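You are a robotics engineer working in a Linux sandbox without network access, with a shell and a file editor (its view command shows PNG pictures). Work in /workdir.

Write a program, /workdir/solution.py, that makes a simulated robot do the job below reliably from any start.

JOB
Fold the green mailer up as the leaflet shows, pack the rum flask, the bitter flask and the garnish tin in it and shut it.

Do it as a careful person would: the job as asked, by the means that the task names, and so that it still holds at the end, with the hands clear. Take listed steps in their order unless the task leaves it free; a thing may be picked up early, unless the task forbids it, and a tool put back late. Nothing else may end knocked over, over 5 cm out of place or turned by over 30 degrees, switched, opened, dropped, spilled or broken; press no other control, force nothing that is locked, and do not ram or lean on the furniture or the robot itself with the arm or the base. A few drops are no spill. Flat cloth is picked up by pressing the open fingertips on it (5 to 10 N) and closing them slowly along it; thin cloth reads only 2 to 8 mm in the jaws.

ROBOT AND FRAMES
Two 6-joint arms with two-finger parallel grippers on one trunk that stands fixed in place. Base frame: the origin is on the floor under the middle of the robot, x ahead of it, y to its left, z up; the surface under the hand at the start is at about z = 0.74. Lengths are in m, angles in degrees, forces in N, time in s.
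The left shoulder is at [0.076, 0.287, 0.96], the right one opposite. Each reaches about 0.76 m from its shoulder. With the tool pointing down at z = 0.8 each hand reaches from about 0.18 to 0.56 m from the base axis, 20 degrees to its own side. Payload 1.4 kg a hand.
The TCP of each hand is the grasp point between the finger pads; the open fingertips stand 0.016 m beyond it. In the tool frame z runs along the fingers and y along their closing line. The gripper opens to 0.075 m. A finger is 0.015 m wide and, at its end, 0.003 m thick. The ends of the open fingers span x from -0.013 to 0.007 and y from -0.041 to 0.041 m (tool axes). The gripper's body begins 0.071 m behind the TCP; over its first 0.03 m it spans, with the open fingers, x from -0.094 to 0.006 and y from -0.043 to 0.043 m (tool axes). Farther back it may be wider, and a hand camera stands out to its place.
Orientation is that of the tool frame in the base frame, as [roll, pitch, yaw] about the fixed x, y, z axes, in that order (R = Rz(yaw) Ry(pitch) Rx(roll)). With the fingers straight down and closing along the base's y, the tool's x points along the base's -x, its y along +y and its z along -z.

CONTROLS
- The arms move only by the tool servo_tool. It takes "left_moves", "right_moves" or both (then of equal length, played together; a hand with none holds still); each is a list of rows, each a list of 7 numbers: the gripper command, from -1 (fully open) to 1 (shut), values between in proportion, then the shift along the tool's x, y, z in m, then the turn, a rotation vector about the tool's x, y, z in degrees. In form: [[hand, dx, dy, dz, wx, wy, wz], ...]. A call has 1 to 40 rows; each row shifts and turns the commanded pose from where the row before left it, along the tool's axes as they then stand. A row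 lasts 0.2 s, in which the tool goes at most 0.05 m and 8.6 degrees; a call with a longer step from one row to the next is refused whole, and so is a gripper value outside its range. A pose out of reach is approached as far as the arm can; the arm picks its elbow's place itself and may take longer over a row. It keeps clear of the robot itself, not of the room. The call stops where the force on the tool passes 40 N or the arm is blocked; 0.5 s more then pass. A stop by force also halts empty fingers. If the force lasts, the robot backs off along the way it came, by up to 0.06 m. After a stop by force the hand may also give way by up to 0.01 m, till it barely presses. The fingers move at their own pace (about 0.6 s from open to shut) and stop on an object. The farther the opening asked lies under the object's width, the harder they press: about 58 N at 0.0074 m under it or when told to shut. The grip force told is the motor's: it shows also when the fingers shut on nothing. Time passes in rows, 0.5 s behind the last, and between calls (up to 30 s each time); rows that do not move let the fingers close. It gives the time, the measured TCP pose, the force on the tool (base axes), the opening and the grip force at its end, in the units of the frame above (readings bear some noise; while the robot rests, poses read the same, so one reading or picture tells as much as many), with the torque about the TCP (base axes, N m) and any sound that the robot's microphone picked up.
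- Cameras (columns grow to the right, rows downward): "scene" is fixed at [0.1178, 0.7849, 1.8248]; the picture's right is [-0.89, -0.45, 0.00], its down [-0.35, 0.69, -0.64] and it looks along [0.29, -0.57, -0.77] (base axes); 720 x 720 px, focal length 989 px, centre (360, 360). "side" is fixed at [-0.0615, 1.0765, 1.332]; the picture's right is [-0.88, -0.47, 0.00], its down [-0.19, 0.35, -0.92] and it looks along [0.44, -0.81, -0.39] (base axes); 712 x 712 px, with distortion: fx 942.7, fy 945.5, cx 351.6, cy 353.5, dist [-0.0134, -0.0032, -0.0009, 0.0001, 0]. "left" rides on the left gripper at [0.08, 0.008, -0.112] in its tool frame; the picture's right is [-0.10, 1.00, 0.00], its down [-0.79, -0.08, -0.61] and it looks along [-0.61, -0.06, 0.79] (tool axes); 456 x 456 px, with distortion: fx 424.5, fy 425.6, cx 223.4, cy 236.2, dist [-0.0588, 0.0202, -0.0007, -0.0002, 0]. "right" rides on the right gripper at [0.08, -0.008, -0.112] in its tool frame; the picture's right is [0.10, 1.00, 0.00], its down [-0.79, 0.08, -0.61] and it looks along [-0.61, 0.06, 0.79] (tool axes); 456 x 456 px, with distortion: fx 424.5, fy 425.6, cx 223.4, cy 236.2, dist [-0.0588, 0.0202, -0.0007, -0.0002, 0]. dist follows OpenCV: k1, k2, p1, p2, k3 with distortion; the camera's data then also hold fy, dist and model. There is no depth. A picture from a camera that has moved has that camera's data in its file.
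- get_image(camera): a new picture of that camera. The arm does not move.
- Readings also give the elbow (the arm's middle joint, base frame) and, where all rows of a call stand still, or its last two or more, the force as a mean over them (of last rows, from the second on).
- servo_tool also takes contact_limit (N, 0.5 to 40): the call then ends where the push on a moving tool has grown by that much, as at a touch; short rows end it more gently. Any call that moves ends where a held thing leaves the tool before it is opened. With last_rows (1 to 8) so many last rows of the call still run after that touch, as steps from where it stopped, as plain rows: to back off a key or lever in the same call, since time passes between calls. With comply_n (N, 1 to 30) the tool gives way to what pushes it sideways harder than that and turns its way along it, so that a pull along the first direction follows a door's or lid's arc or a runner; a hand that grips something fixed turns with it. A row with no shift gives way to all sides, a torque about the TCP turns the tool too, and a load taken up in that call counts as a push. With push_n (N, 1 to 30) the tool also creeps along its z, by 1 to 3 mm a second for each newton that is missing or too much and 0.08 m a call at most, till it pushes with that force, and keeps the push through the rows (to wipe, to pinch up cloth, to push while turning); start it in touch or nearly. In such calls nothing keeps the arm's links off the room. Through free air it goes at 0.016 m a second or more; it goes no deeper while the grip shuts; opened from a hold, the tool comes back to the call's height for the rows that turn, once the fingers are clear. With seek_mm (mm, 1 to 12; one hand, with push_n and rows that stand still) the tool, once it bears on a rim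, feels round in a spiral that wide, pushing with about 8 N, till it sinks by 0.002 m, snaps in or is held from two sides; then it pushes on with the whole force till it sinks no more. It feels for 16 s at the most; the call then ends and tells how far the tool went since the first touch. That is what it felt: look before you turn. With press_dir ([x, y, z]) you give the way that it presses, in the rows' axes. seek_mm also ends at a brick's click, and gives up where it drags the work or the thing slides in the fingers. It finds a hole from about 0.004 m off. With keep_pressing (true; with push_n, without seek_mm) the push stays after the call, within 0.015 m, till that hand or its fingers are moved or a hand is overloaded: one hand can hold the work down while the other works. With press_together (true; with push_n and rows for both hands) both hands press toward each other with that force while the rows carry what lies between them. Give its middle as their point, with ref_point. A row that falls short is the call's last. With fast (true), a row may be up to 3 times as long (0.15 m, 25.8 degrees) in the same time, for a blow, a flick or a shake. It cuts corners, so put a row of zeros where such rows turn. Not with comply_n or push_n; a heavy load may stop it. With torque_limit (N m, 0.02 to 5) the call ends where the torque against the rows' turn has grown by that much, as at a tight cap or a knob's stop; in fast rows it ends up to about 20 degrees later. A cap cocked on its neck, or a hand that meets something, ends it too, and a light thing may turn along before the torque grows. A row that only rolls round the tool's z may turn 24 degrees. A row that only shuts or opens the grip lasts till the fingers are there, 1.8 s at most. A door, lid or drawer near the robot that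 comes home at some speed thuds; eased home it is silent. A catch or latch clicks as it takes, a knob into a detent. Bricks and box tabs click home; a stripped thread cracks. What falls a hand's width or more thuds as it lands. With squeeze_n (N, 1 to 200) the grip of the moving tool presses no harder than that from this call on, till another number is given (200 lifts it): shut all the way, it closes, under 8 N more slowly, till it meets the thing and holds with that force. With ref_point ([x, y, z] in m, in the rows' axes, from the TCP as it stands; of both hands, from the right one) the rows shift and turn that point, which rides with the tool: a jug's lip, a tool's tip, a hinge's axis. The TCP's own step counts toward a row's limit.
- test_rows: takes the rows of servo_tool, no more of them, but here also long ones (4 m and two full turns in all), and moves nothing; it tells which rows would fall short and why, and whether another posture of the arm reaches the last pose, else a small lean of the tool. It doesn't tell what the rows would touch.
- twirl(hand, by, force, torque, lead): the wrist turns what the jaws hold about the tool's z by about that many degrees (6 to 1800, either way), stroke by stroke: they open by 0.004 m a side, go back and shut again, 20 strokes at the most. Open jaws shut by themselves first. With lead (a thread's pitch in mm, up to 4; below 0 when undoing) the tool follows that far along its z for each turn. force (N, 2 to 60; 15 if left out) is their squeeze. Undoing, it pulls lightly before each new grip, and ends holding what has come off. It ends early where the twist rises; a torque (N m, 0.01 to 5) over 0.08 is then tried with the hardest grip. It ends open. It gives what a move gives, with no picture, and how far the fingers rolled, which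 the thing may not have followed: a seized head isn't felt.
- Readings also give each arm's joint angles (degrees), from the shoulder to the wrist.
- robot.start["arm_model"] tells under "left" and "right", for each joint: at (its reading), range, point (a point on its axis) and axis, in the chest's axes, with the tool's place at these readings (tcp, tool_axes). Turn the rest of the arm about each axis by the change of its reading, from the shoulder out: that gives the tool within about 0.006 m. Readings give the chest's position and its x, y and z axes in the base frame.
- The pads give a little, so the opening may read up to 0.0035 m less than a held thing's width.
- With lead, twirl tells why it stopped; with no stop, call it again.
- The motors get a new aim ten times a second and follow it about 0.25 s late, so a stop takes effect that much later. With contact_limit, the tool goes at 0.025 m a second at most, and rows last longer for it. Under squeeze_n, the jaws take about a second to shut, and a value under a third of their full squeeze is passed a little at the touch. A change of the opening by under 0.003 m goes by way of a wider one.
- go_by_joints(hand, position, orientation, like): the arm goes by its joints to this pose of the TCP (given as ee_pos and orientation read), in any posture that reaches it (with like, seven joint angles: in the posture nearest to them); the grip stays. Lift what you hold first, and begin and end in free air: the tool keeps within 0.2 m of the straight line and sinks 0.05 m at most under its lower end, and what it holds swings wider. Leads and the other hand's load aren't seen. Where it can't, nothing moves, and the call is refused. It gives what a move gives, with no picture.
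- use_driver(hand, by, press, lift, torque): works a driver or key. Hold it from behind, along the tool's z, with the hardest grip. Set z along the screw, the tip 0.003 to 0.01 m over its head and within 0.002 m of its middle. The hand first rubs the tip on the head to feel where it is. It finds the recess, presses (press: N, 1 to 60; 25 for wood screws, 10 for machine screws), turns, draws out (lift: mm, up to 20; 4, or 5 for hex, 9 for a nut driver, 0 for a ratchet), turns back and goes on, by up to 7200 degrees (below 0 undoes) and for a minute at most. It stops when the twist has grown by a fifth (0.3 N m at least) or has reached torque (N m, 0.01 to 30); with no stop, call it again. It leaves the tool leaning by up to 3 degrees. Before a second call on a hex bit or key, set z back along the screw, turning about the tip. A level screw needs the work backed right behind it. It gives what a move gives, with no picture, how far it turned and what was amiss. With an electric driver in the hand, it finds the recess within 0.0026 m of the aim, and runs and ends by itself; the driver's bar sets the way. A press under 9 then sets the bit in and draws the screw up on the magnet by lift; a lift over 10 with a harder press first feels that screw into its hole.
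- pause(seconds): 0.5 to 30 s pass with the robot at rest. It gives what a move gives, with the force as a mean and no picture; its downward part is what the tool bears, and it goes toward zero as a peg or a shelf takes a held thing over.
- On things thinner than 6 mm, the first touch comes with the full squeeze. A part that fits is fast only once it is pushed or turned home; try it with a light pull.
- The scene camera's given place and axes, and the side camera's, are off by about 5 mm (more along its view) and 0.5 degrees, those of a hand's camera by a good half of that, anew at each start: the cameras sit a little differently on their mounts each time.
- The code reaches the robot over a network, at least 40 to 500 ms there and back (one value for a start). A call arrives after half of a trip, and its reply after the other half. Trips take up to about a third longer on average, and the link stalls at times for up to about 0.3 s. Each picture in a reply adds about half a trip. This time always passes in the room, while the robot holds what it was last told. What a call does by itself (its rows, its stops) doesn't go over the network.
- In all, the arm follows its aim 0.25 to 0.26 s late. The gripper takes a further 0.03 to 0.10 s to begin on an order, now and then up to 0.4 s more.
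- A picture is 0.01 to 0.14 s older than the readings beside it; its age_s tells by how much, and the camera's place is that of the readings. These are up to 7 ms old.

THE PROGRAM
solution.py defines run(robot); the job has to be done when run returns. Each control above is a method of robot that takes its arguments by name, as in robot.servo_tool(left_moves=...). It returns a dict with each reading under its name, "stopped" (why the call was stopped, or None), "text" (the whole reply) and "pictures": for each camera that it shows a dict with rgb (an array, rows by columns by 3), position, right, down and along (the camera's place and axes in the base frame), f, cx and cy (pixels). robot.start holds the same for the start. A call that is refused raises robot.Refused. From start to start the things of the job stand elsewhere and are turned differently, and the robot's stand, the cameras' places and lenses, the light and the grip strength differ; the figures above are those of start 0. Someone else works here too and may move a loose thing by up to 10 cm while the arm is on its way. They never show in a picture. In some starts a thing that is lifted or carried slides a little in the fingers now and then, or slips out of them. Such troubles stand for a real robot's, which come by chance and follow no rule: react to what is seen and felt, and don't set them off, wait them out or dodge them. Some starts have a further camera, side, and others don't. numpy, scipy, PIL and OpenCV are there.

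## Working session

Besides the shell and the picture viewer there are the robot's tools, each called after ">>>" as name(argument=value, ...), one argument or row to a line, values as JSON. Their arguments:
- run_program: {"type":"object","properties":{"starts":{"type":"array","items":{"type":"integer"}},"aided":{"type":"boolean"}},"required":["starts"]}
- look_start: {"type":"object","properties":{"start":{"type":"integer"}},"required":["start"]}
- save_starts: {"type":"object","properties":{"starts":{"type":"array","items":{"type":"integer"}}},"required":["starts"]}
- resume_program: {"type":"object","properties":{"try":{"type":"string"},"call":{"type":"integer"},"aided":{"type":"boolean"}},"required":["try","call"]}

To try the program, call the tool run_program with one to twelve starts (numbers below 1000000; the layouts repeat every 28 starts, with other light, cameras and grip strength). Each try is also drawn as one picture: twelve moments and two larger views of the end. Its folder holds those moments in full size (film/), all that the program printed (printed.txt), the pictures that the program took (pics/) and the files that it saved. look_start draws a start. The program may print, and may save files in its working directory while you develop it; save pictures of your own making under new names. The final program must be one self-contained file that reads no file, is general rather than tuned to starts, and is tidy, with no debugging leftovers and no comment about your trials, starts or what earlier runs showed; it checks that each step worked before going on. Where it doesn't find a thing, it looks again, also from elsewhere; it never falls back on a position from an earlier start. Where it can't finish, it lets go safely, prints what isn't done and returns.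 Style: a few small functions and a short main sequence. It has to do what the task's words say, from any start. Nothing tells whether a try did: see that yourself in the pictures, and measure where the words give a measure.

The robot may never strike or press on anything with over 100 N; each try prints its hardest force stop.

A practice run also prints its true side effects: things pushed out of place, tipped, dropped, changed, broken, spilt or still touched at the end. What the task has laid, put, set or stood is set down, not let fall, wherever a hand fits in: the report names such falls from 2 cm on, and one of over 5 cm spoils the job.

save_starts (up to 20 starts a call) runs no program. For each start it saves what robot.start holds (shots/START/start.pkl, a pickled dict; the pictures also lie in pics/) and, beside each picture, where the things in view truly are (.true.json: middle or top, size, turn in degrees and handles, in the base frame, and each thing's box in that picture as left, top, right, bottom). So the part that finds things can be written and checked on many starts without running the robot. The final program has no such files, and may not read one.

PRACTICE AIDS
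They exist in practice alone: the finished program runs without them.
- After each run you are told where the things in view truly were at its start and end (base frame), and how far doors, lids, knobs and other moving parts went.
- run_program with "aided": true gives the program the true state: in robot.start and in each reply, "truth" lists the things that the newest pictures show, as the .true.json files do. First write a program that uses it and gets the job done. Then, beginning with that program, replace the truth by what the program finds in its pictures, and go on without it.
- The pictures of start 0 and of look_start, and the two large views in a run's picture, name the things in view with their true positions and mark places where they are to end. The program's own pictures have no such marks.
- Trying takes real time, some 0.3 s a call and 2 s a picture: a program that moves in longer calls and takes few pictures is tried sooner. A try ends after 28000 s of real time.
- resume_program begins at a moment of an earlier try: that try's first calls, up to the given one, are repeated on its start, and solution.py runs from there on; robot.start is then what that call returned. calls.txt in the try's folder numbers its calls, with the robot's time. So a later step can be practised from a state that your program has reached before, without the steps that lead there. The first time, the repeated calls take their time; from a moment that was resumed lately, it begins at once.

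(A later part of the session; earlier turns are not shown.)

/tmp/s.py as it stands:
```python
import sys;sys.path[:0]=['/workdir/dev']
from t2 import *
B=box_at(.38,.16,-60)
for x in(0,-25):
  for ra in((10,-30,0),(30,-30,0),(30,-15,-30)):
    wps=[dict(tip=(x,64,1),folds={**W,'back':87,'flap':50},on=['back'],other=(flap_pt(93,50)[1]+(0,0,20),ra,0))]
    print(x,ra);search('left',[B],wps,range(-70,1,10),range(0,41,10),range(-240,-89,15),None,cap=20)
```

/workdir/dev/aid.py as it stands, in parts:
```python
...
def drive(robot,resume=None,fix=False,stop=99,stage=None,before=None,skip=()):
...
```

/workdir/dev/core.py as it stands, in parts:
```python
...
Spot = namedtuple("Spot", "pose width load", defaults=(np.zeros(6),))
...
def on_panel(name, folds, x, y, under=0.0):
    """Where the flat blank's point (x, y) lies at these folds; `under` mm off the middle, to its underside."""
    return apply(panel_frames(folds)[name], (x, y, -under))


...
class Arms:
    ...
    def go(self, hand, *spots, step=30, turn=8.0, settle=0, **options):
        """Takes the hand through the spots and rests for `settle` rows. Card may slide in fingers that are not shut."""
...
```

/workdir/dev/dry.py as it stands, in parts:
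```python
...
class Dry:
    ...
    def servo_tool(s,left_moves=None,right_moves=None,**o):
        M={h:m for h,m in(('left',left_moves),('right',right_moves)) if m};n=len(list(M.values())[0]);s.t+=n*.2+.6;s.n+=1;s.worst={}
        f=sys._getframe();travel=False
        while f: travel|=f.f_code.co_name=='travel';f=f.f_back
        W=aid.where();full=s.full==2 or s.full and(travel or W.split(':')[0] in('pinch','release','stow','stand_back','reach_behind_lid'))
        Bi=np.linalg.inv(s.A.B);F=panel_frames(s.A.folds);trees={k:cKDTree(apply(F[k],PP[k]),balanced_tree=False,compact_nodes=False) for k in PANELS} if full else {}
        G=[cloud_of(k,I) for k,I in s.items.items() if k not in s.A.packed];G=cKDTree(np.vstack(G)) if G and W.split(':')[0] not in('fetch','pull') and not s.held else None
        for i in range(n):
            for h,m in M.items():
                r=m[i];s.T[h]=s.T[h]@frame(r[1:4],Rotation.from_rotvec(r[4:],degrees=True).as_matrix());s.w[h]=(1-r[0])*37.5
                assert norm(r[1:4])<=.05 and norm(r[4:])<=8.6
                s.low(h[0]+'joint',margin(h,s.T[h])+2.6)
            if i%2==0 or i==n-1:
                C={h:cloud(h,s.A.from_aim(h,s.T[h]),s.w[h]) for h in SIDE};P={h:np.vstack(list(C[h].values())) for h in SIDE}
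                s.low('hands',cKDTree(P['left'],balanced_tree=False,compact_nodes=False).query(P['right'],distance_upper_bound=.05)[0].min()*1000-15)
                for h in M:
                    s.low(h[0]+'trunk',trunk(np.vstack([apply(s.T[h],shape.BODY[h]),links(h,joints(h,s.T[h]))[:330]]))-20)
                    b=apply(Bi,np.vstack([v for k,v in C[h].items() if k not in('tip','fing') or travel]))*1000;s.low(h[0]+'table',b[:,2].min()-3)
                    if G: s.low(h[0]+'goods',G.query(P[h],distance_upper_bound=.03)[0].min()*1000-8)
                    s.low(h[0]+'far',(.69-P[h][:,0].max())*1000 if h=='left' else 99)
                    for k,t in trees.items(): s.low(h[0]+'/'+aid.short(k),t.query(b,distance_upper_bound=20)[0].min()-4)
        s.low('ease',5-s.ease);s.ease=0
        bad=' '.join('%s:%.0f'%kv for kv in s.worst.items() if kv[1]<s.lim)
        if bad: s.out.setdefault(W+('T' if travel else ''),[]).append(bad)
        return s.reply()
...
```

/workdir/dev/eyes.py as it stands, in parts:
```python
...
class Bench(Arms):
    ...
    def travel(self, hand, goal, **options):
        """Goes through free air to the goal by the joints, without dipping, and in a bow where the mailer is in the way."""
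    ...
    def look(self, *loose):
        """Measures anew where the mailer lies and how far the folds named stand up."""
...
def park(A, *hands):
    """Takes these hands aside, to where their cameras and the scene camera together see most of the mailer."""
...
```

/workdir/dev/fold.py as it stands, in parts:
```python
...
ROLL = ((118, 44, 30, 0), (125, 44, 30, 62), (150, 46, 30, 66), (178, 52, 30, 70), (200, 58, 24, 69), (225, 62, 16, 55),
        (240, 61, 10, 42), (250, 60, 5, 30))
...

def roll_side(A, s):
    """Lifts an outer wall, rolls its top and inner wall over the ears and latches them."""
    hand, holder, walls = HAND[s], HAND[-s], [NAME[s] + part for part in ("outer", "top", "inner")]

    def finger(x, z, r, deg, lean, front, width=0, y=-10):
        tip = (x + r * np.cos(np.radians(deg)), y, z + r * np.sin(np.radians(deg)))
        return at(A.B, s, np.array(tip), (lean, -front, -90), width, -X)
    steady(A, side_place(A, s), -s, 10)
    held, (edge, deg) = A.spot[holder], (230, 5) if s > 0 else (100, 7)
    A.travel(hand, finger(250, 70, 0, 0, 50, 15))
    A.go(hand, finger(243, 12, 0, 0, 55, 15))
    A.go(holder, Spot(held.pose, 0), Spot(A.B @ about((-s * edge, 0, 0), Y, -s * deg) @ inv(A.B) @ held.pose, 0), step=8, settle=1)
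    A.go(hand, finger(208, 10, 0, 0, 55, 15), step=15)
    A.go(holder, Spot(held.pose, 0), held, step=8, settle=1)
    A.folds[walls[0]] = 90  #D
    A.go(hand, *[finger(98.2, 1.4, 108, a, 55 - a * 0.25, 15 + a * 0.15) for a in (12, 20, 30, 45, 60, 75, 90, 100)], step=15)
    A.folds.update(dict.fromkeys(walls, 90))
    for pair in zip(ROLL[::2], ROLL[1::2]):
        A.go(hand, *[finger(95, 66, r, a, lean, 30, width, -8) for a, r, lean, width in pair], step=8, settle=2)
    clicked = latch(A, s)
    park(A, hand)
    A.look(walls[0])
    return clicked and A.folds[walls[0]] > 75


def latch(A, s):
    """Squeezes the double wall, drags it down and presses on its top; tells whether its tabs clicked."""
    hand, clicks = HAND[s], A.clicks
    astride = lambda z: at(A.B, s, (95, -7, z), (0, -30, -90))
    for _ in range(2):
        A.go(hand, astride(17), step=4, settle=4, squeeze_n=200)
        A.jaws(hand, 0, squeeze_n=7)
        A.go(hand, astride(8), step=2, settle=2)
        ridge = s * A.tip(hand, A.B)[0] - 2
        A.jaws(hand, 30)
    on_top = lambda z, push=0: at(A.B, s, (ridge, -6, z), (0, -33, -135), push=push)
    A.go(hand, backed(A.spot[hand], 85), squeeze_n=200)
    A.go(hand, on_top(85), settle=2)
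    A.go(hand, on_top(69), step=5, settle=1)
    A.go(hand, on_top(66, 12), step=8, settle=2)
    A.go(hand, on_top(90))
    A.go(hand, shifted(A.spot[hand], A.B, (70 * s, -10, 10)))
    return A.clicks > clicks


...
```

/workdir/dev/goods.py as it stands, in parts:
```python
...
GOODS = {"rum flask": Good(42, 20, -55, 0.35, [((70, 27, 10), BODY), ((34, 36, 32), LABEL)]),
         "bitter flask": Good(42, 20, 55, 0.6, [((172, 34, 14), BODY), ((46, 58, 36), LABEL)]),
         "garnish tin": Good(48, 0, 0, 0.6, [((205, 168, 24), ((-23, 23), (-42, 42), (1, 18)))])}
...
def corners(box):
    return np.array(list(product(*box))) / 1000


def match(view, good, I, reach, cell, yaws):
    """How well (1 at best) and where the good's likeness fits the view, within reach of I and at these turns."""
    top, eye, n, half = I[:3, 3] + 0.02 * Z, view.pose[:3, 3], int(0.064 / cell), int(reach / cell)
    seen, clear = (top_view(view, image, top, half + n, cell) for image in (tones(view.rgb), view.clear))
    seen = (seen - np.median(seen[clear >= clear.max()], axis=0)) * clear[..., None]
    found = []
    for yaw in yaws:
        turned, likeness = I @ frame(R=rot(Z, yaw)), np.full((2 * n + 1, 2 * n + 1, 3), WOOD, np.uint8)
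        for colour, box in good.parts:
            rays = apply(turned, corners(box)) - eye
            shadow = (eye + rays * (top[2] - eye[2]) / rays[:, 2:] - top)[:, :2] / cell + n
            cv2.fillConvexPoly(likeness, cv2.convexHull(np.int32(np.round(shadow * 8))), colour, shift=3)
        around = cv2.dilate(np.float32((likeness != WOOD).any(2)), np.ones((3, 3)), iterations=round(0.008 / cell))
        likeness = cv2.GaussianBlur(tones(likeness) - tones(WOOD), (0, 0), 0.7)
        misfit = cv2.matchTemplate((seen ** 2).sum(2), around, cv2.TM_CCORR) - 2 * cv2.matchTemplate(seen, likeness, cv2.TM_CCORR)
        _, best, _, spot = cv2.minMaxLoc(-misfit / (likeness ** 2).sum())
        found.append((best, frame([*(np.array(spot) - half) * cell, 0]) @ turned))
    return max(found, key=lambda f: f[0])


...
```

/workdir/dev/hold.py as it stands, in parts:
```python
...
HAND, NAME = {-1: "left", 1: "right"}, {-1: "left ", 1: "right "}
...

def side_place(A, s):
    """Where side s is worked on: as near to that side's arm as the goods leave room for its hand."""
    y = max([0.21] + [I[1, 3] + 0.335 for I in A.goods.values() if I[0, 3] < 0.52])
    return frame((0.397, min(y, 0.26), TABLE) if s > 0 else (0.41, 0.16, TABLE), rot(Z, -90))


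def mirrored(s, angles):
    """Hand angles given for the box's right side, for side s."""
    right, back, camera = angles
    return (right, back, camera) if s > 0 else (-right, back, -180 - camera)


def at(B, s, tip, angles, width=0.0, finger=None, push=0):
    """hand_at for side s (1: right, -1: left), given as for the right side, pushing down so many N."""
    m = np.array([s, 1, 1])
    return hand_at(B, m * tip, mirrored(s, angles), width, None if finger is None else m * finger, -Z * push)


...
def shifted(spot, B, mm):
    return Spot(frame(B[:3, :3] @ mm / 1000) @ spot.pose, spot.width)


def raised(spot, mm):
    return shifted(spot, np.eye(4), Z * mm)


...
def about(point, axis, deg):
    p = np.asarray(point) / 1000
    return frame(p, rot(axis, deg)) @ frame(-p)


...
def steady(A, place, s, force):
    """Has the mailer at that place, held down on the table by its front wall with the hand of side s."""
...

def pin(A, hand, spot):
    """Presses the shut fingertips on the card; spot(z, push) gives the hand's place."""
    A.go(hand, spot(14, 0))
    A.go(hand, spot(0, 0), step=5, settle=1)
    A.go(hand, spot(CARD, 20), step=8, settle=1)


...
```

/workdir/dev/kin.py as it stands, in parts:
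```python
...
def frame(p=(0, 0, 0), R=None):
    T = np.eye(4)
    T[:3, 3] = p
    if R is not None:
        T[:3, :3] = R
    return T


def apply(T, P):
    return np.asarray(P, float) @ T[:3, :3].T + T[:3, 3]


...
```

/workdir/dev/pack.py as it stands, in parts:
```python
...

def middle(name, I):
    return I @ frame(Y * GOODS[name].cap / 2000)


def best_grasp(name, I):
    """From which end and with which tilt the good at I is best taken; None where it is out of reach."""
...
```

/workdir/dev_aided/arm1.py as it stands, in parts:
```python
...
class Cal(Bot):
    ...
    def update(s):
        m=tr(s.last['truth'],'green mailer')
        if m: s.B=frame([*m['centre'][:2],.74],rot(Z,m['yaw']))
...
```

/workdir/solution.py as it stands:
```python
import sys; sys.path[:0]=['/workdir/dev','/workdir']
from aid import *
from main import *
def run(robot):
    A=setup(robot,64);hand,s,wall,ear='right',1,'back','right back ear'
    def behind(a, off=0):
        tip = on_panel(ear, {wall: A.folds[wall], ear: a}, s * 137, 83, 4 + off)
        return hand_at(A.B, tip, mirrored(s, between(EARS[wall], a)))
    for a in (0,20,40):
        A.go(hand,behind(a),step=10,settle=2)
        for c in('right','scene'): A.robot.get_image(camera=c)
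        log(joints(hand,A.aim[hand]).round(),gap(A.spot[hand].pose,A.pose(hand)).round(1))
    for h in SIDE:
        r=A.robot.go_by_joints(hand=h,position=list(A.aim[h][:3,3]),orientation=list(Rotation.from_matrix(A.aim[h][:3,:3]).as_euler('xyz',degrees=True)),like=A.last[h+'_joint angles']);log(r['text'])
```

```bash
cd /workdir/dev; python3 - <<'E'
def sub(f,a,b,n=1):
    s=open(f).read();assert s.count(a)>=1,(f,a);open(f,'w').write(s.replace(a,b) if n==0 else s.replace(a,b,n))
s=open('hold.py').read();a=s.index('def side_place');b=s.index('def mirrored')
s=s[:a]+'''def side_place(A, s):
    """Where side s is worked on: as near to that side's arm as the goods leave room for the flat walls."""
    y = max([0.21] + [I[1, 3] + 0.335 for I in A.goods.values() if I[0, 3] < 0.6])
    return frame((0.4, min(y, 0.255), TABLE) if s > 0 else (0.41, 0.16, TABLE), rot(Z, -90))


'''+s[b:]
a=s.index('def pin(')
s=s[:a]+'''def slide(A, mm):
    """Slides the held mailer to its right, and holds it down again."""
    if mm:
        hand, held = A.hold.hand, A.spot[A.hold.hand]
        goal = shifted(held, A.B, X * mm)._replace(load=held.load)
        A.go(hand, raised(held, 4), raised(goal, 4), goal, step=12, settle=1)
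        A.B = A.B @ frame(X * mm / 1000)


'''+s[a:]
open('hold.py','w').write(s)
s=open('fold.py').read();a=s.index('def roll_side');b=s.index('def latch')
s=s[:a]+'''def under_wall(A, s, a):
    """The fingertips under the end of the outer wall of side s, as it stands at that angle."""
    return at(A.B, s, on_panel("right outer", {"right outer": a}, 206, -10), (55 - a / 4, -15 - a * 0.15, -90))


def lift_side(A, s):
    """Tips the mailer to get a finger under an outer wall, farther off the goods if need be, and creases that wall."""
    hand, holder, outer = HAND[s], HAND[-s], NAME[s] + "outer"
    beside = lambda x, z, lean=55: at(A.B, s, (x, -10, z), (lean, -15, -90))
    steady(A, side_place(A, s), -s, 10)
    aside = 1000 * max([0] + [I[1, 3] + 0.4 - A.B[1, 3] for I in A.goods.values() if I[0, 3] < 0.56 and s > 0])
    slide(A, -aside)
    held, (edge, deg) = A.spot[holder], (230, 6) if s > 0 else (100, 7)
    A.travel(hand, beside(250, 70, 50))
    A.go(hand, beside(243, 12))
    A.go(holder, Spot(held.pose, 0), Spot(A.B @ about((-s * edge, 0, 0), Y, -s * deg) @ inv(A.B) @ held.pose, 0), step=8, settle=1)
    A.go(hand, beside(208, 10), step=15)
    A.go(holder, Spot(held.pose, 0), held, step=8, settle=1)
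    A.folds.update({outer: 48, NAME[s] + "top": 5, NAME[s] + "inner": 4})
    A.go(hand, *[under_wall(A, s, a) for a in (12, 20, 30, 45, 60, 75, 90, 100, 80, 60, 45, 30)], step=15)
    A.go(hand, shifted(under_wall(A, s, 28), A.B, X * s * (45 + aside)))
    slide(A, aside)
    A.look(outer, NAME[s] + "top")
    return A.folds[outer] > 32


def roll_side(A, s):
    """Stands an outer wall up, rolls its top and inner wall over the ears and latches them."""
    hand, walls = HAND[s], [NAME[s] + part for part in ("outer", "top", "inner")]

    def finger(a, r, lean, width):
        return at(A.B, s, (95 + r * np.cos(np.radians(a)), -8, 66 + r * np.sin(np.radians(a))), (lean, -30, -90), width, -X)
    if not lift_side(A, s):
        return False
    A.folds.update(dict.fromkeys(walls, 90))
    A.go(hand, *[under_wall(A, s, a) for a in (28, 45, 60, 75, 90, 100)], step=15)
    for pair in zip(ROLL[::2], ROLL[1::2]):
        A.go(hand, *[finger(*key) for key in pair], step=8, settle=2)
    clicked = latch(A, s)
    park(A, hand)
    A.look(*walls)
    return clicked and A.folds[walls[0]] > 75


'''+s[b:]
open('fold.py','w').write(s)
sub('dry.py',"'stand_back','reach_behind_lid'","'stand_back','reach_behind_lid','slide'")
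E
cd ..; (python3 dev/dry.py 1 13 12 > /tmp/d1.txt &  python3 dev/dry.py 18 15 7 > /tmp/d2.txt; wait); cat /tmp/d1.txt /tmp/d2.txt | cut -c1-260; grep -E "latch|roll_side:1[67]|look roll" runs/064_start13/log.txt | head -24 | cut -c1-200
```

```text
== 1 319 calls 764 s l-35/0/180 l-35/0/180 l-35/0/180
   raise_back:61 ltable:1
   raise_back:62 ltable:1
   overbend_back:106 ease:1
   fold_ear:127 rtrunk:-6 | ease:-1 | ltrunk:3
   fold_ear:128 rtrunk:-2
   lift_side:165 rgoods:-4
   lift_side:166 ease:2
   fold_ear:126T ease:-4
   reach_behind_lid:86<stand_back:141T ease:2
   fold_wing:225 ease:-2
   crease_flap:248 ease:-1
== 13 319 calls 771 s l-35/-10/180 l-35/0/180 l-35/0/180
   overbend_back:102 ease:-1
   overbend_back:106 ease:-2
   slide:183 ease:-8 | ease:-8
   lift_side:166 ease:-13
   lift_side:168 ease:-8
   lift_side:170 ease:-2
== 12 320 calls 758 s l-35/0/180 l-35/0/180 l-35/0/180
== 18 330 calls 784 s l35/0/0 l-35/0/180 l-35/0/180 l-35/0/180
   raise_back:61 ltable:1
   raise_back:62 ltable:1
   overbend_back:102 ease:-1
   overbend_back:106 ease:-2
   fold_ear:127 rtrunk:-6 | ease:-1 | ltrunk:3
   fold_ear:128 rtrunk:-2
   slide:183 ease:2 | ease:2
   lift_side:166 ease:-4
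   lift_side:168 ease:2
   fold_ear:126T ease:-4
   reach_behind_lid:86<stand_back:141T ease:2
   fold_wing:225 ease:-2
   crease_flap:248 ease:-1
== 15 319 calls 777 s l-35/0/180 l-35/0/180 l-35/0/180
   lift_side:166 ease:-1
   fold_wing:230T ltrunk:2
== 7 320 calls 764 s l-35/0/180 l-35/0/180 l-35/0/180
   fold_wing:230T ltrunk:-3
#314 roll_side:160 r[251 -10 68]e[1 0 -2]F[0 2 2]w0.0 box[14 19 0|0 0 -2] 
#315 roll_side:161 r[244 -11 10]e[1 -1 -2]F[2 -4 5]w0.0 box[14 19 0|0 0 -2] 
#316 roll_side:162 l[-46 -56 38]e[-1 0 0]F[1 0 -1]w2.1 fr=83 louter=2 box[13 23 14|-4 -5 -1] 
#317 roll_side:163 r[210 -10 9]e[2 0 -1]F[2 1 3]w0.0 box[12 23 13|-5 -4 -1] 
#318 roll_side:164 l[-45 -56 21]e[-2 0 -1]F[-1 -2 11]w2.1 fr=87 louter=1 router=8 rtop=5 rinner=4 box[12 24 0|0 0 -1] 
#319 roll_side:166 r[84 -9 104]e[5 1 -4]F[9 -5 0]w0.0 rfrE=90 router=90 rtop=12 rinner=10 box[12 24 0|0 0 -1] 
#320 roll_side:169 r[94 0 90]e[-3 0 2]F[-3 1 1]w61.9 rtop=33 rinner=12 box[12 24 0|0 0 -1] 
#321 roll_side:169 r[72 1 55]e[-1 0 2]F[4 -3 1]w69.8 rtop=79 box[12 24 0|0 0 -1] 
#322 roll_side:169 r[73 0 19]e[-4 4 3]F[-5 4 1]w54.9 rtop=99 rinner=36 box[12 24 0|0 0 -1] 
#323 roll_side:169 r[86 -5 11]e[-3 3 3]F[-3 2 1]w30.1 rtop=91 rinner=72 box[12 24 0|0 0 -1] 
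#324 latch:181 r[98 -7 13]e[3 0 -4]F[1 -3 -5]w15.2 rtop=72 rinner=103 box[19 21 0|0 0 -2] 
#325 latch:182 r[98 -7 14]e[3 0 -3]F[-11 6 -2]w15.5 box[19 21 0|0 0 -2] 
#326 latch:183 r[99 -7 11]e[4 0 3]F[2 -3 6]w15.5 box[19 21 0|0 0 -2] 
#327 latch:185 r[99 -8 11]e[4 -1 3]F[-2 1 1]w30.3 box[19 21 0|0 0 -2] 
#328 latch:181 r[100 -7 12]e[5 0 -5]F[0 -2 -3]w14.4 rinner=104 box[21 20 0|0 0 -2] 
#329 latch:182 r[100 -8 13]e[5 -1 -4]F[-5 2 -3]w14.9 box[21 20 0|0 0 -2] 
#330 latch:183 r[101 -8 11]e[6 -1 3]F[1 -3 5]w14.9 box[21 20 0|0 0 -2] 
#331 latch:185 r[101 -8 11]e[6 -1 3]F[-1 0 1]w29.8 box[21 20 0|0 0 -2] 
#332 latch:187 r[95 -50 79]e[0 0 -3]F[-2 1 -2]w29.8 box[21 20 0|0 0 -2] 
#333 latch:188 r[99 -6 84]e[0 0 -1]F[2 -1 0]w0.0 box[21 20 0|0 0 -2] 
#334 latch:189 r[97 -6 70]e[-1 0 1]F[-3 2 2]w0.0 box[20 20 0|0 0 -2] 
#335 latch:190 r[94 -7 62]e[-4 -1 -4]F[3 -3 11]w0.0 box[20 20 0|0 0 -2] 
#336 latch:191 r[98 -8 89]e[0 -2 -1]F[-7 3 0]w0.0 rfrE=87 rbkE=88 router=51 rtop=53 rinner=62 box[20 20 0|0 0 -2] 
#337 latch:192 r[169 -15 99]e[1 1 -1]F[-6 3 0]w0.0 box[21 20 0|0 0 -2] 
```

```bash
cd /workdir/dev; python3 - <<'E'
def sub(f,a,b,n=1):
    s=open(f).read();assert s.count(a)>=1,(f,a);open(f,'w').write(s.replace(a,b) if n==0 else s.replace(a,b,n))
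m='''def middle(name, I):
    return I @ frame(Y * GOODS[name].cap / 2000)


'''
sub('pack.py',m,'')
sub('goods.py','def match(',m+'def match(')
s=open('hold.py').read();a=s.index('def side_place');b=s.index('def mirrored')
s=s[:a]+'''def goods_edge(A, x):
    """How far to the left the goods reach on the near side of x."""
    outline = corners(((-23, 23), (-44, 0, 44), (0,)))
    return max([-1] + [p[1] for name, I in A.goods.items() for p in apply(middle(name, I), outline) if p[0] < x])


def side_place(A, s):
    """Where side s is worked on: as near to that side's arm as the goods leave room for the flat walls."""
    place = (0.4, np.clip(goods_edge(A, 0.56) + 0.29, 0.21, 0.255)) if s > 0 else (0.41, 0.16)
    return frame((*place, TABLE), rot(Z, -90))


'''+s[b:]
open('hold.py','w').write(s)
sub('fold.py','''    aside = 1000 * max([0] + [I[1, 3] + 0.4 - A.B[1, 3] for I in A.goods.values() if I[0, 3] < 0.56 and s > 0])
''','''    aside = 1000 * max(0, min(goods_edge(A, A.B[0, 3] + 0.08) + 0.355, 0.335) - A.B[1, 3]) * (s > 0)
''')
sub('fold.py','(x, -10, z), (lean, -15, -90))','(x, -20, z), (lean, -15, -90))')
sub('fold.py','206, -10), (55','206, min(a / 3 - 20, -10)), (55')
E
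cd ..; (python3 dev/dry.py 1 13 23 > /tmp/d1.txt &  python3 dev/dry.py 18 15 3 > /tmp/d2.txt; wait); cat /tmp/d1.txt /tmp/d2.txt | cut -c1-260
```

```text
== 1 319 calls 764 s l-35/0/180 l-35/0/180 l-35/0/180
   raise_back:61 ltable:1
   raise_back:62 ltable:1
   overbend_back:102 ease:1
   overbend_back:106 ease:-1
   fold_ear:127 rtrunk:-6 | ease:-1 | ltrunk:3
   fold_ear:128 rtrunk:-2
   lift_side:166 ease:1
   fold_ear:126T ease:-4
   reach_behind_lid:86<stand_back:141T ease:2
   fold_wing:225 ease:-2
   crease_flap:248 ease:-1
== 13 317 calls 762 s l-35/-10/180 l-35/0/180 l-35/0/180
   overbend_back:102 ease:-1
   overbend_back:106 ease:-2
== 23 320 calls 784 s l-35/0/180 l-35/0/180 l-35/0/180
   overbend_back:106 ease:2
   fold_wing:230T ltrunk:-3
== 18 330 calls 783 s l35/0/0 l-35/0/180 l-35/0/180 l-35/0/180
   raise_back:61 ltable:1
   raise_back:62 ltable:1
   overbend_back:102 ease:-1
   overbend_back:106 ease:-2
   fold_ear:127 rtrunk:-6 | ease:-1 | ltrunk:3
   fold_ear:128 rtrunk:-2
   lift_side:166 ease:-1
   fold_ear:126T ease:-4
   reach_behind_lid:86<stand_back:141T ease:2
   fold_wing:225 ease:-2
   crease_flap:248 ease:-1
== 15 319 calls 776 s l-35/0/180 l-35/0/180 l-35/0/180
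   fold_wing:230T ltrunk:2
== 3 317 calls 753 s l-35/0/180 l-35/0/180 l-35/0/180
```

```bash
cd /workdir; cat > dev/build.py <<'E'
"""Joins the modules into one self-contained solution.py: build.py [target]."""
import re,sys,ast,collections
HEAD=open('/workdir/dev/head.txt').read()
TITLES={'kin':'Kinematics','model':'The mailer','core':'Moving the arms','vision':'Seeing the mailer','goods':'Seeing the goods','eyes':'Looking and calibrating','hold':'Holding the mailer','fold':'Folding','pack':'Packing','main':'The job'}
out=HEAD
for m,title in TITLES.items():
    lines=[l for l in open('/workdir/dev/%s.py'%m).read().split('\n') if not re.match(r'(import|from) ',l) and not l.endswith('#D')]
    out+='\n\n# %s\n\n'%title+'\n'.join(lines).strip('\n')+'\n'
names=collections.Counter()
for n in ast.parse(out).body:
    if isinstance(n,(ast.FunctionDef,ast.ClassDef)): names[n.name]+=1
    if isinstance(n,ast.Assign): names.update(t.id for x in n.targets for t in ast.walk(x) if isinstance(t,ast.Name))
assert max(names.values())==1,names.most_common(3)
words=collections.Counter(re.findall(r'\w+',out));print('unused',[n for n in names if words[n]==1 and n!='run'],len(out.split('\n')),'lines')
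open(sys.argv[1] if len(sys.argv)>1 else '/workdir/solution.py','w').write(out)
E
cat > dev/head.txt <<'E'
"""Folds the green mailer, packs the two flasks and the tin in it and shuts it.

Poses are 4x4 frames in metres. Points on the mailer are in millimetres in its own frame: the origin is under the
middle of its base, x runs to its right and y toward its lid. Angles are in degrees.
"""
import re
from collections import namedtuple
from contextlib import suppress
from itertools import product

import cv2
import numpy as np
from numpy.linalg import inv, norm
from scipy.optimize import least_squares
from scipy.spatial.transform import Rotation
E
python3 dev/build.py /tmp/sol.py; python3 -c "
import sys;sys.path.insert(0,'/tmp');import sol"; cat > /tmp/stub.py <<'E'
import sys; sys.path[:0]=['/workdir/dev','/workdir']
from aid import *
def run(robot):
    drive(robot)
E
cp /tmp/stub.py solution.py
```

```text
unused [] 1368 lines
```

>>> run_program(
  starts=[0,1,13,19,23,5,6,8,18,2],
  aided=true,
)

```text
start 0: the program ran to its end; ended at 431 s after 236 calls; force stops 0; side effects: none; picture: runs/067_start0/film.png
truly, at the start (base frame, m): green mailer middle [0.439, 0.19, 0.741], turned -125.0 degrees; rum flask middle [0.498, -0.172, 0.76], turned 4.0 degrees; green mailer inside top [0.442, 0.188, 0.743], turned -125.0 degrees; bitter flask middle [0.59, -0.165, 0.76], turned 0.0 degrees; garnish tin middle [0.682, -0.159, 0.759], turned 7.0 degrees; green mailer right inner wall middle [0.326, 0.027, 0.741], turned to 0.0 degrees (shut 90.0, open 0.0); green mailer right front ear middle [0.299, 0.141, 0.741], turned to -0.0 degrees (shut 90.0, open 0.0); green mailer right wall top middle [0.345, 0.055, 0.741], turned to 0.0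 degrees (shut 90.0, open 0.0); green mailer right back ear middle [0.442, 0.043, 0.741], turned to 0.0 degrees (shut 90.0, open 0.0); green mailer right outer wall middle [0.365, 0.084, 0.741], turned to -0.0 degrees (shut 90.0, open 0.0); green mailer right lid wing middle [0.52, 0.0, 0.741], turned to 0.0 degrees (shut 90.0, open 0.0); goods board middle [0.59, -0.165, 0.745], turned -86.0 degrees; green mailer front wall middle [0.367, 0.24, 0.741], turned to 0.0 degrees (shut 90.0, open 0.0); green mailer back wall middle [0.511, 0.14, 0.741], turned to -0.0 degrees (shut 90.0, open 0.0); green mailer lid middle [0.582, 0.091, 0.741], turned to -0.0 degrees (shut 90.0, open 0.0); green mailer left front ear middle [0.436, 0.338, 0.741], turned to -0.0 degrees (shut 90.0, open 0.0)
truly, at the end (base frame, m): green mailer middle [0.428, 0.224, 0.742], turned 0.0 degrees; rum flask middle [0.498, -0.172, 0.76], turned 4.0 degrees; green mailer inside top [0.428, 0.228, 0.743], turned 0.0 degrees; bitter flask middle [0.59, -0.165, 0.76], turned 0.0 degrees; garnish tin middle [0.682, -0.159, 0.759], turned 7.0 degrees; green mailer front wall middle [0.427, 0.146, 0.765], turned to 47.5 degrees (shut 90.0, open 0.0); green mailer left front ear middle [0.307, 0.148, 0.764], turned to 0.1 degrees (shut 90.0, open 0.0); green mailer left outer wall middle [0.298, 0.225, 0.742], turned to 0.0 degrees (shut 90.0, open 0.0); green mailer right front ear middle [0.547, 0.147, 0.764], turned to 0.1 degrees (shut 90.0, open 0.0); green mailer left wall top middle [0.263, 0.225, 0.742], turned to -0.1 degrees (shut 90.0, open 0.0); green mailer back wall middle [0.428, 0.312, 0.742], turned to -0.0 degrees (shut 90.0, open 0.0); green mailer right outer wall middle [0.558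, 0.223, 0.742], turned to -0.0 degrees (shut 90.0, open 0.0); green mailer left inner wall middle [0.229, 0.225, 0.741], turned to -0.0 degrees (shut 90.0, open 0.0); green mailer left back ear middle [0.308, 0.311, 0.742], turned to 0.3 degrees (shut 90.0, open 0.0); green mailer right wall top middle [0.593, 0.223, 0.742], turned to 0.0 degrees (shut 90.0, open 0.0); green mailer right back ear middle [0.548, 0.31, 0.742], turned to 0.1 degrees (shut 90.0, open 0.0)
truly, parts that move: green mailer right inner wall turns from 90 (shut) to 0 (open) degrees: 0 at the start, 0 to 0 on the way, -0 at the end; green mailer right front ear turns from 90 (shut) to 0 (open) degrees: -0 at the start, -0 to 0.1 on the way, 0.1 at the end; green mailer right wall top turns from 90 (shut) to 0 (open) degrees: 0 at the start, -0.1 to 0 on the way, 0 at the end; green mailer right back ear turns from 90 (shut) to 0 (open) degrees: 0 at the start, 0 to 0.1 on the way, 0.1 at the end; green mailer right outer wall turns from 90 (shut) to 0 (open) degrees: -0 at the start, -0.1 to 0.3 on the way, -0 at the end; green mailer right lid wing turns from 90 (shut) to 0 (open) degrees: 0 at the start, 0 to 0 on the way, 0 at the end; green mailer front wall turns from 90 (shut) to 0 (open) degrees: 0 at the start, 0 to 89.1 on the way, 47.5 at the end; green mailer back wall turns from 90 (shut) to 0 (open) degrees: -0 at the start, -0.4 to 3.2 on the way, -0 at the end
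TROUBLE 3 the mailer cannot be brought into reach

start 1: the program ran to its end; ended at 1507 s after 648 calls; force stops 1, the hardest at 40 N; side effects: none; picture: runs/067_start1/film.png
truly, at the start (base frame, m): green mailer middle [0.439, 0.292, 0.741], turned -46.0 degrees; rum flask middle [0.405, -0.092, 0.76], turned -15.0 degrees; green mailer inside top [0.442, 0.294, 0.743], turned -46.0 degrees; bitter flask middle [0.494, -0.116, 0.76], turned -19.0 degrees; garnish tin middle [0.583, -0.141, 0.759], turned -12.0 degrees; green mailer front wall middle [0.376, 0.231, 0.741], turned to 0.0 degrees (shut 90.0, open 0.0); green mailer left front ear middle [0.294, 0.318, 0.741], turned to -0.0 degrees (shut 90.0, open 0.0); green mailer right front ear middle [0.46, 0.145, 0.741], turned to -0.0 degrees (shut 90.0, open 0.0); green mailer left outer wall middle [0.349, 0.385, 0.741], turned to -0.0 degrees (shut 90.0, open 0.0); green mailer right outer wall middle [0.529, 0.198, 0.741], turned to -0.0 degrees (shut 90.0, open 0.0); green mailer left wall top middle [0.325, 0.411, 0.741], turned to 0.0 degrees (shut 90.0, open 0.0); green mailer back wall middle [0.503, 0.353, 0.741], turned to -0.0 degrees (shut 90.0, open 0.0); green mailer right wall top middle [0.554, 0.173, 0.741], turned to 0.0 degrees (shut 90.0, open 0.0); green mailer left inner wall middle [0.301, 0.435, 0.741], turned to 0.0 degrees (shut 90.0, open 0.0); green mailer left back ear middle [0.419, 0.438, 0.741], turned to 0.0 degrees (shut 90.0, open 0.0); green mailer right inner wall middle [0.577, 0.148, 0.741], turned to 0.0 degrees (shut 90.0, open 0.0)
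truly, at the end (base frame, m): green mailer middle [0.396, 0.157, 0.741], turned -61.0 degrees; rum flask middle [0.367, 0.208, 0.753], turned -63.0 degrees; green mailer inside top [0.399, 0.159, 0.743], turned -61.0 degrees; bitter flask middle [0.426, 0.103, 0.753], turned -59.0 degrees; garnish tin middle [0.395, 0.156, 0.752], turned -63.0 degrees; green mailer left wall top middle [0.349, 0.24, 0.804], turned to 91.0 degrees (shut 90.0, open 0.0); goods board middle [0.494, -0.116, 0.745], turned -105.0 degrees; green mailer left outer wall middle [0.347, 0.243, 0.773], turned to 89.6 degrees (shut 90.0, open 0.0); green mailer left back ear middle [0.376, 0.255, 0.771], turned to 89.5 degrees (shut 90.0, open 0.0); green mailer left inner wall middle [0.351, 0.237, 0.773], turned to 88.3 degrees (shut 90.0, open 0.0); green mailer left lid wing middle [0.354, 0.233, 0.78], turned to 92.4 degrees (shut 90.0, open 0.0); green mailer left front ear middle [0.319, 0.223, 0.774], turned to 89.5 degrees (shut 90.0, open 0.0); green mailer right front ear middle [0.412, 0.057, 0.774], turned to 89.5 degrees (shut 90.0, open 0.0); green mailer lid middle [0.396, 0.157, 0.803], turned to 90.6 degrees (shut 90.0, open 0.0); green mailer right wall top middle [0.442, 0.074, 0.804], turned to 90.7 degrees (shut 90.0, open 0.0); green mailer back wall middle [0.444, 0.185, 0.773], turned to 91.2 degrees (shut 90.0, open 0.0)
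truly, parts that move: green mailer front wall turns from 90 (shut) to 0 (open) degrees: 0 at the start, 0 to 89.5 on the way, 84.3 at the end; green mailer left front ear turns from 90 (shut) to 0 (open) degrees: -0 at the start, -0 to 165.1 on the way, 89.5 at the end; green mailer right front ear turns from 90 (shut) to 0 (open) degrees: -0 at the start, -0 to 160.1 on the way, 89.5 at the end; green mailer left outer wall turns from 90 (shut) to 0 (open) degrees: -0 at the start, -0.1 to 90.4 on the way, 89.6 at the end; green mailer right outer wall turns from 90 (shut) to 0 (open) degrees: -0 at the start, -0 to 90.4 on the way, 89.5 at the end; green mailer left wall top turns from 90 (shut) to 0 (open) degrees: 0 at the start, -0.1 to 98.1 on the way, 91 at the end; green mailer back wall turns from 90 (shut) to 0 (open) degrees: -0 at the start, -0.3 to 156.9 on the way, 91.2 at the end; green mailer right wall top turns from 90 (shut) to 0 (open) degrees: 0 at the start, 0 to 98.4 on the way, 90.7 at the end
While trying to crease the front wall: stopped in row 8 (left hand): the force on the tool passed its limit at 40 N (the readings are from after the stop); the commanded pose is now the measured one.
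While trying to pack the goods: stopped in row 4 (right hand): the held thing left the tool; the commanded pose is now the measured one.

start 13: the program ran to its end; ended at 1349 s after 686 calls; force stops 0; side effects: gift box front is still touched; picture: runs/067_start13/film.png
truly, at the start (base frame, m): green mailer middle [0.526, 0.268, 0.741], turned 45.0 degrees; rum flask middle [0.515, -0.189, 0.76], turned 81.0 degrees; green mailer inside top [0.523, 0.271, 0.743], turned 45.0 degrees; bitter flask middle [0.529, -0.098, 0.76], turned 77.0 degrees; garnish tin middle [0.543, -0.007, 0.759], turned 84.0 degrees; green mailer left inner wall middle [0.384, 0.128, 0.741], turned to 0.0 degrees (shut 90.0, open 0.0); green mailer left back ear middle [0.379, 0.245, 0.741], turned to 0.0 degrees (shut 90.0, open 0.0); green mailer left wall top middle [0.408, 0.152, 0.741], turned to 0.0 degrees (shut 90.0, open 0.0); green mailer left lid wing middle [0.324, 0.315, 0.741], turned to 0.0 degrees (shut 90.0, open 0.0); green mailer left outer wall middle [0.433, 0.177, 0.741], turned to -0.0 degrees (shut 90.0, open 0.0); green mailer left front ear middle [0.501, 0.122, 0.741], turned to -0.0 degrees (shut 90.0, open 0.0); green mailer back wall middle [0.464, 0.331, 0.741], turned to -0.0 degrees (shut 90.0, open 0.0); green mailer lid middle [0.403, 0.392, 0.741], turned to -0.0 degrees (shut 90.0, open 0.0); green mailer tuck flap middle [0.345, 0.451, 0.741], turned to -0.0 degrees (shut 90.0, open 0.0); green mailer front wall middle [0.587, 0.206, 0.741], turned to 0.0 degrees (shut 90.0, open 0.0); green mailer right lid wing middle [0.481, 0.47, 0.741], turned to 0.0 degrees (shut 90.0, open 0.0)
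truly, at the end (base frame, m): green mailer middle [0.392, 0.161, 0.741], turned -59.0 degrees; rum flask middle [0.364, 0.213, 0.753], turned 119.0 degrees; green mailer inside top [0.395, 0.163, 0.743], turned -59.0 degrees; bitter flask middle [0.426, 0.112, 0.753], turned 121.0 degrees; garnish tin middle [0.395, 0.162, 0.752], turned 121.0 degrees; green mailer right front ear middle [0.412, 0.062, 0.773], turned to 89.5 degrees (shut 90.0, open 0.0); green mailer front wall middle [0.342, 0.131, 0.773], turned to 87.8 degrees (shut 90.0, open 0.0); green mailer right inner wall middle [0.439, 0.082, 0.774], turned to 95.3 degrees (shut 90.0, open 0.0); green mailer right wall top middle [0.441, 0.079, 0.805], turned to 84.0 degrees (shut 90.0, open 0.0); green mailer right outer wall middle [0.442, 0.076, 0.773], turned to 89.6 degrees (shut 90.0, open 0.0); green mailer right back ear middle [0.47, 0.096, 0.774], turned to 89.5 degrees (shut 90.0, open 0.0); green mailer right lid wing middle [0.474, 0.109, 0.862], turned to 90.9 degrees (shut 90.0, open 0.0); green mailer back wall middle [0.443, 0.191, 0.773], turned to 85.5 degrees (shut 90.0, open 0.0); green mailer left front ear middle [0.315, 0.226, 0.773], turned to 89.5 degrees (shut 90.0, open 0.0); green mailer lid middle [0.449, 0.195, 0.859], turned to -1.3 degrees (shut 90.0, open 0.0); green mailer left inner wall middle [0.345, 0.239, 0.774], turned to 95.0 degrees (shut 90.0, open 0.0)
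truly, parts that move: green mailer left inner wall turns from 90 (shut) to 0 (open) degrees: 0 at the start, -0.1 to 108.6 on the way, 95 at the end; green mailer left back ear turns from 90 (shut) to 0 (open) degrees: 0 at the start, -59.5 to 161.2 on the way, 89.5 at the end; green mailer left wall top turns from 90 (shut) to 0 (open) degrees: 0 at the start, -0.1 to 98.5 on the way, 84.4 at the end; green mailer left lid wing turns from 90 (shut) to 0 (open) degrees: 0 at the start, 0 to 25 on the way, 24.3 at the end; green mailer left outer wall turns from 90 (shut) to 0 (open) degrees: -0 at the start, -0.1 to 90.4 on the way, 89.6 at the end; green mailer left front ear turns from 90 (shut) to 0 (open) degrees: -0 at the start, -0 to 167.2 on the way, 89.5 at the end; green mailer back wall turns from 90 (shut) to 0 (open) degrees: -0 at the start, -0.1 to 156.4 on the way, 85.5 at the end; green mailer lid turns from 90 (shut) to 0 (open) degrees: -0 at the start, -6.4 to 10.8 on the way, -1.3 at the end
TROUBLE 16 could not fold the left wing

start 19: the program ran to its end; ended at 1297 s after 546 calls; force stops 0; side effects: none; picture: runs/067_start19/film.png
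truly, at the start (base frame, m): green mailer middle [0.485, 0.241, 0.741], turned -112.0 degrees; rum flask middle [0.752, -0.112, 0.76], turned 179.0 degrees; green mailer inside top [0.489, 0.239, 0.743], turned -112.0 degrees; bitter flask middle [0.66, -0.11, 0.76], turned 175.0 degrees; garnish tin middle [0.568, -0.108, 0.759], turned -178.0 degrees; green mailer right front ear middle [0.36, 0.163, 0.741], turned to -0.0 degrees (shut 90.0, open 0.0); green mailer right wall top middle [0.423, 0.089, 0.741], turned to 0.0 degrees (shut 90.0, open 0.0); green mailer right outer wall middle [0.436, 0.121, 0.741], turned to -0.0 degrees (shut 90.0, open 0.0); green mailer right inner wall middle [0.41, 0.057, 0.741], turned to 0.0 degrees (shut 90.0, open 0.0); green mailer front wall middle [0.404, 0.274, 0.741], turned to 0.0 degrees (shut 90.0, open 0.0); green mailer right back ear middle [0.52, 0.097, 0.741], turned to 0.0 degrees (shut 90.0, open 0.0); green mailer back wall middle [0.567, 0.208, 0.741], turned to -0.0 degrees (shut 90.0, open 0.0); green mailer left front ear middle [0.451, 0.385, 0.741], turned to -0.0 degrees (shut 90.0, open 0.0); green mailer right lid wing middle [0.605, 0.073, 0.741], turned to 0.0 degrees (shut 90.0, open 0.0); goods board middle [0.66, -0.11, 0.745], turned 89.0 degrees; green mailer left outer wall middle [0.535, 0.361, 0.741], turned to -0.0 degrees (shut 90.0, open 0.0)
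truly, at the end (base frame, m): green mailer middle [0.39, 0.158, 0.741], turned -60.0 degrees; rum flask middle [0.783, -0.105, 0.76], turned 178.0 degrees; green mailer inside top [0.393, 0.16, 0.743], turned -60.0 degrees; bitter flask middle [0.427, 0.114, 0.753], turned 122.0 degrees; garnish tin middle [0.372, 0.208, 0.752], turned 121.0 degrees; goods board middle [0.659, -0.11, 0.745], turned 89.0 degrees; green mailer right lid wing middle [0.501, 0.095, 0.86], turned to -0.2 degrees (shut 90.0, open 0.0); leaflet middle [0.944, 0.238, 0.873], turned -99.0 degrees; green mailer left lid wing middle [0.389, 0.285, 0.86], turned to -0.2 degrees (shut 90.0, open 0.0); green mailer right back ear middle [0.467, 0.093, 0.773], turned to 89.5 degrees (shut 90.0, open 0.0); green mailer left wall top middle [0.342, 0.24, 0.805], turned to 81.5 degrees (shut 90.0, open 0.0); green mailer right outer wall middle [0.44, 0.073, 0.773], turned to 89.6 degrees (shut 90.0, open 0.0); green mailer right wall top middle [0.438, 0.076, 0.805], turned to 80.8 degrees (shut 90.0, open 0.0); green mailer right inner wall middle [0.436, 0.079, 0.775], turned to 98.5 degrees (shut 90.0, open 0.0); green mailer left outer wall middle [0.34, 0.243, 0.773], turned to 89.6 degrees (shut 90.0, open 0.0); green mailer left front ear middle [0.314, 0.224, 0.772], turned to 89.5 degrees (shut 90.0, open 0.0)
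truly, parts that move: green mailer right front ear turns from 90 (shut) to 0 (open) degrees: -0 at the start, -0 to 159.2 on the way, 89.5 at the end; green mailer right wall top turns from 90 (shut) to 0 (open) degrees: 0 at the start, -0.1 to 97.9 on the way, 80.8 at the end; green mailer right outer wall turns from 90 (shut) to 0 (open) degrees: -0 at the start, -0 to 90.4 on the way, 89.6 at the end; green mailer right inner wall turns from 90 (shut) to 0 (open) degrees: 0 at the start, 0 to 109.4 on the way, 98.5 at the end; green mailer front wall turns from 90 (shut) to 0 (open) degrees: 0 at the start, 0 to 89.8 on the way, 89 at the end; green mailer right back ear turns from 90 (shut) to 0 (open) degrees: 0 at the start, -56.8 to 163.5 on the way, 89.5 at the end; green mailer back wall turns from 90 (shut) to 0 (open) degrees: -0 at the start, -0.2 to 156.6 on the way, 86.4 at the end; green mailer left front ear turns from 90 (shut) to 0 (open) degrees: -0 at the start, -0 to 164.2 on the way, 89.5 at the end
TROUBLE 14 the right arm cannot reach [ 0.79 -0.11  0.75]

start 23: the program ran to its end; ended at 1218 s after 587 calls; force stops 1, the hardest at 40 N; side effects: none; picture: runs/067_start23/film.png
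truly, at the start (base frame, m): green mailer middle [0.43, 0.259, 0.741], turned -86.0 degrees; rum flask middle [0.396, -0.161, 0.76], turned 20.0 degrees; green mailer inside top [0.434, 0.259, 0.743], turned -86.0 degrees; bitter flask middle [0.482, -0.13, 0.76], turned 16.0 degrees; garnish tin middle [0.569, -0.098, 0.759], turned 23.0 degrees; green mailer front wall middle [0.342, 0.253, 0.741], turned to 0.0 degrees (shut 90.0, open 0.0); green mailer right front ear middle [0.353, 0.133, 0.741], turned to -0.0 degrees (shut 90.0, open 0.0); green mailer left front ear middle [0.334, 0.372, 0.741], turned to -0.0 degrees (shut 90.0, open 0.0); green mailer right outer wall middle [0.44, 0.13, 0.741], turned to -0.0 degrees (shut 90.0, open 0.0); green mailer right wall top middle [0.442, 0.095, 0.741], turned to 0.0 degrees (shut 90.0, open 0.0); green mailer left outer wall middle [0.42, 0.389, 0.741], turned to -0.0 degrees (shut 90.0, open 0.0); green mailer back wall middle [0.518, 0.266, 0.741], turned to -0.0 degrees (shut 90.0, open 0.0); green mailer right inner wall middle [0.445, 0.061, 0.741], turned to 0.0 degrees (shut 90.0, open 0.0); green mailer left wall top middle [0.417, 0.424, 0.741], turned to 0.0 degrees (shut 90.0, open 0.0); green mailer right back ear middle [0.525, 0.146, 0.741], turned to 0.0 degrees (shut 90.0, open 0.0); green mailer left back ear middle [0.507, 0.385, 0.741], turned to 0.0 degrees (shut 90.0, open 0.0)
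truly, at the end (base frame, m): green mailer middle [0.383, 0.158, 0.741], turned -60.0 degrees; rum flask middle [0.356, 0.207, 0.753], turned -60.0 degrees; green mailer inside top [0.387, 0.16, 0.743], turned -60.0 degrees; bitter flask middle [0.413, 0.109, 0.753], turned -61.0 degrees; garnish tin middle [0.569, -0.098, 0.759], turned 23.0 degrees; green mailer left lid wing middle [0.384, 0.285, 0.86], turned to -0.0 degrees (shut 90.0, open 0.0); green mailer left wall top middle [0.336, 0.24, 0.804], turned to 90.7 degrees (shut 90.0, open 0.0); goods board middle [0.482, -0.13, 0.745], turned -70.0 degrees; green mailer left back ear middle [0.365, 0.257, 0.773], turned to 89.5 degrees (shut 90.0, open 0.0); green mailer left outer wall middle [0.334, 0.243, 0.773], turned to 89.5 degrees (shut 90.0, open 0.0); green mailer left inner wall middle [0.338, 0.237, 0.773], turned to 88.6 degrees (shut 90.0, open 0.0); green mailer left front ear middle [0.308, 0.224, 0.773], turned to 89.5 degrees (shut 90.0, open 0.0); green mailer tuck flap middle [0.443, 0.192, 0.942], turned to -1.8 degrees (shut 90.0, open 0.0); green mailer lid middle [0.438, 0.189, 0.859], turned to 0.4 degrees (shut 90.0, open 0.0); green mailer right front ear middle [0.403, 0.059, 0.773], turned to 89.5 degrees (shut 90.0, open 0.0); green mailer back wall middle [0.434, 0.187, 0.773], turned to 86.4 degrees (shut 90.0, open 0.0)
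truly, parts that move: green mailer front wall turns from 90 (shut) to 0 (open) degrees: 0 at the start, 0 to 89.2 on the way, 88 at the end; green mailer right front ear turns from 90 (shut) to 0 (open) degrees: -0 at the start, -0 to 165.3 on the way, 89.5 at the end; green mailer left front ear turns from 90 (shut) to 0 (open) degrees: -0 at the start, -0 to 159.6 on the way, 89.5 at the end; green mailer right outer wall turns from 90 (shut) to 0 (open) degrees: -0 at the start, -0 to 90.4 on the way, 89.5 at the end; green mailer right wall top turns from 90 (shut) to 0 (open) degrees: 0 at the start, -0.1 to 98.8 on the way, 85.7 at the end; green mailer left outer wall turns from 90 (shut) to 0 (open) degrees: -0 at the start, -0.1 to 90.4 on the way, 89.5 at the end; green mailer back wall turns from 90 (shut) to 0 (open) degrees: -0 at the start, -0.1 to 156.5 on the way, 86.4 at the end; green mailer right inner wall turns from 90 (shut) to 0 (open) degrees: 0 at the start, 0 to 108.6 on the way, 93.6 at the end
While trying to pack the goods: the garnish tin has moved.
While trying to pack the goods: the garnish tin has moved.
While trying to pack the goods: the garnish tin has moved.
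While trying to pack the goods: the garnish tin has moved.
While trying to pack the goods: the garnish tin has moved.
TROUBLE 14 could not pack the goods

start 5: the program ran to its end; ended at 886 s after 388 calls; force stops 0; side effects: none; picture: runs/067_start5/film.png
truly, at the start (base frame, m): green mailer middle [0.351, 0.167, 0.741], turned -86.0 degrees; rum flask middle [0.523, -0.368, 0.76], turned 149.0 degrees; green mailer inside top [0.355, 0.167, 0.743], turned -86.0 degrees; bitter flask middle [0.444, -0.321, 0.76], turned 145.0 degrees; garnish tin middle [0.365, -0.274, 0.759], turned 152.0 degrees; green mailer right front ear middle [0.272, 0.041, 0.741], turned to -0.0 degrees (shut 90.0, open 0.0); green mailer front wall middle [0.263, 0.161, 0.741], turned to 0.0 degrees (shut 90.0, open 0.0); green mailer right outer wall middle [0.359, 0.037, 0.741], turned to -0.0 degrees (shut 90.0, open 0.0); green mailer right wall top middle [0.362, 0.002, 0.741], turned to 0.0 degrees (shut 90.0, open 0.0); green mailer right inner wall middle [0.364, -0.032, 0.741], turned to 0.0 degrees (shut 90.0, open 0.0); green mailer right back ear middle [0.445, 0.053, 0.741], turned to 0.0 degrees (shut 90.0, open 0.0); green mailer back wall middle [0.439, 0.172, 0.741], turned to -0.0 degrees (shut 90.0, open 0.0); green mailer left front ear middle [0.257, 0.281, 0.741], turned to -0.0 degrees (shut 90.0, open 0.0); green mailer left outer wall middle [0.343, 0.297, 0.741], turned to -0.0 degrees (shut 90.0, open 0.0); goods board middle [0.444, -0.321, 0.745], turned 59.0 degrees; green mailer right lid wing middle [0.533, 0.068, 0.741], turned to 0.0 degrees (shut 90.0, open 0.0)
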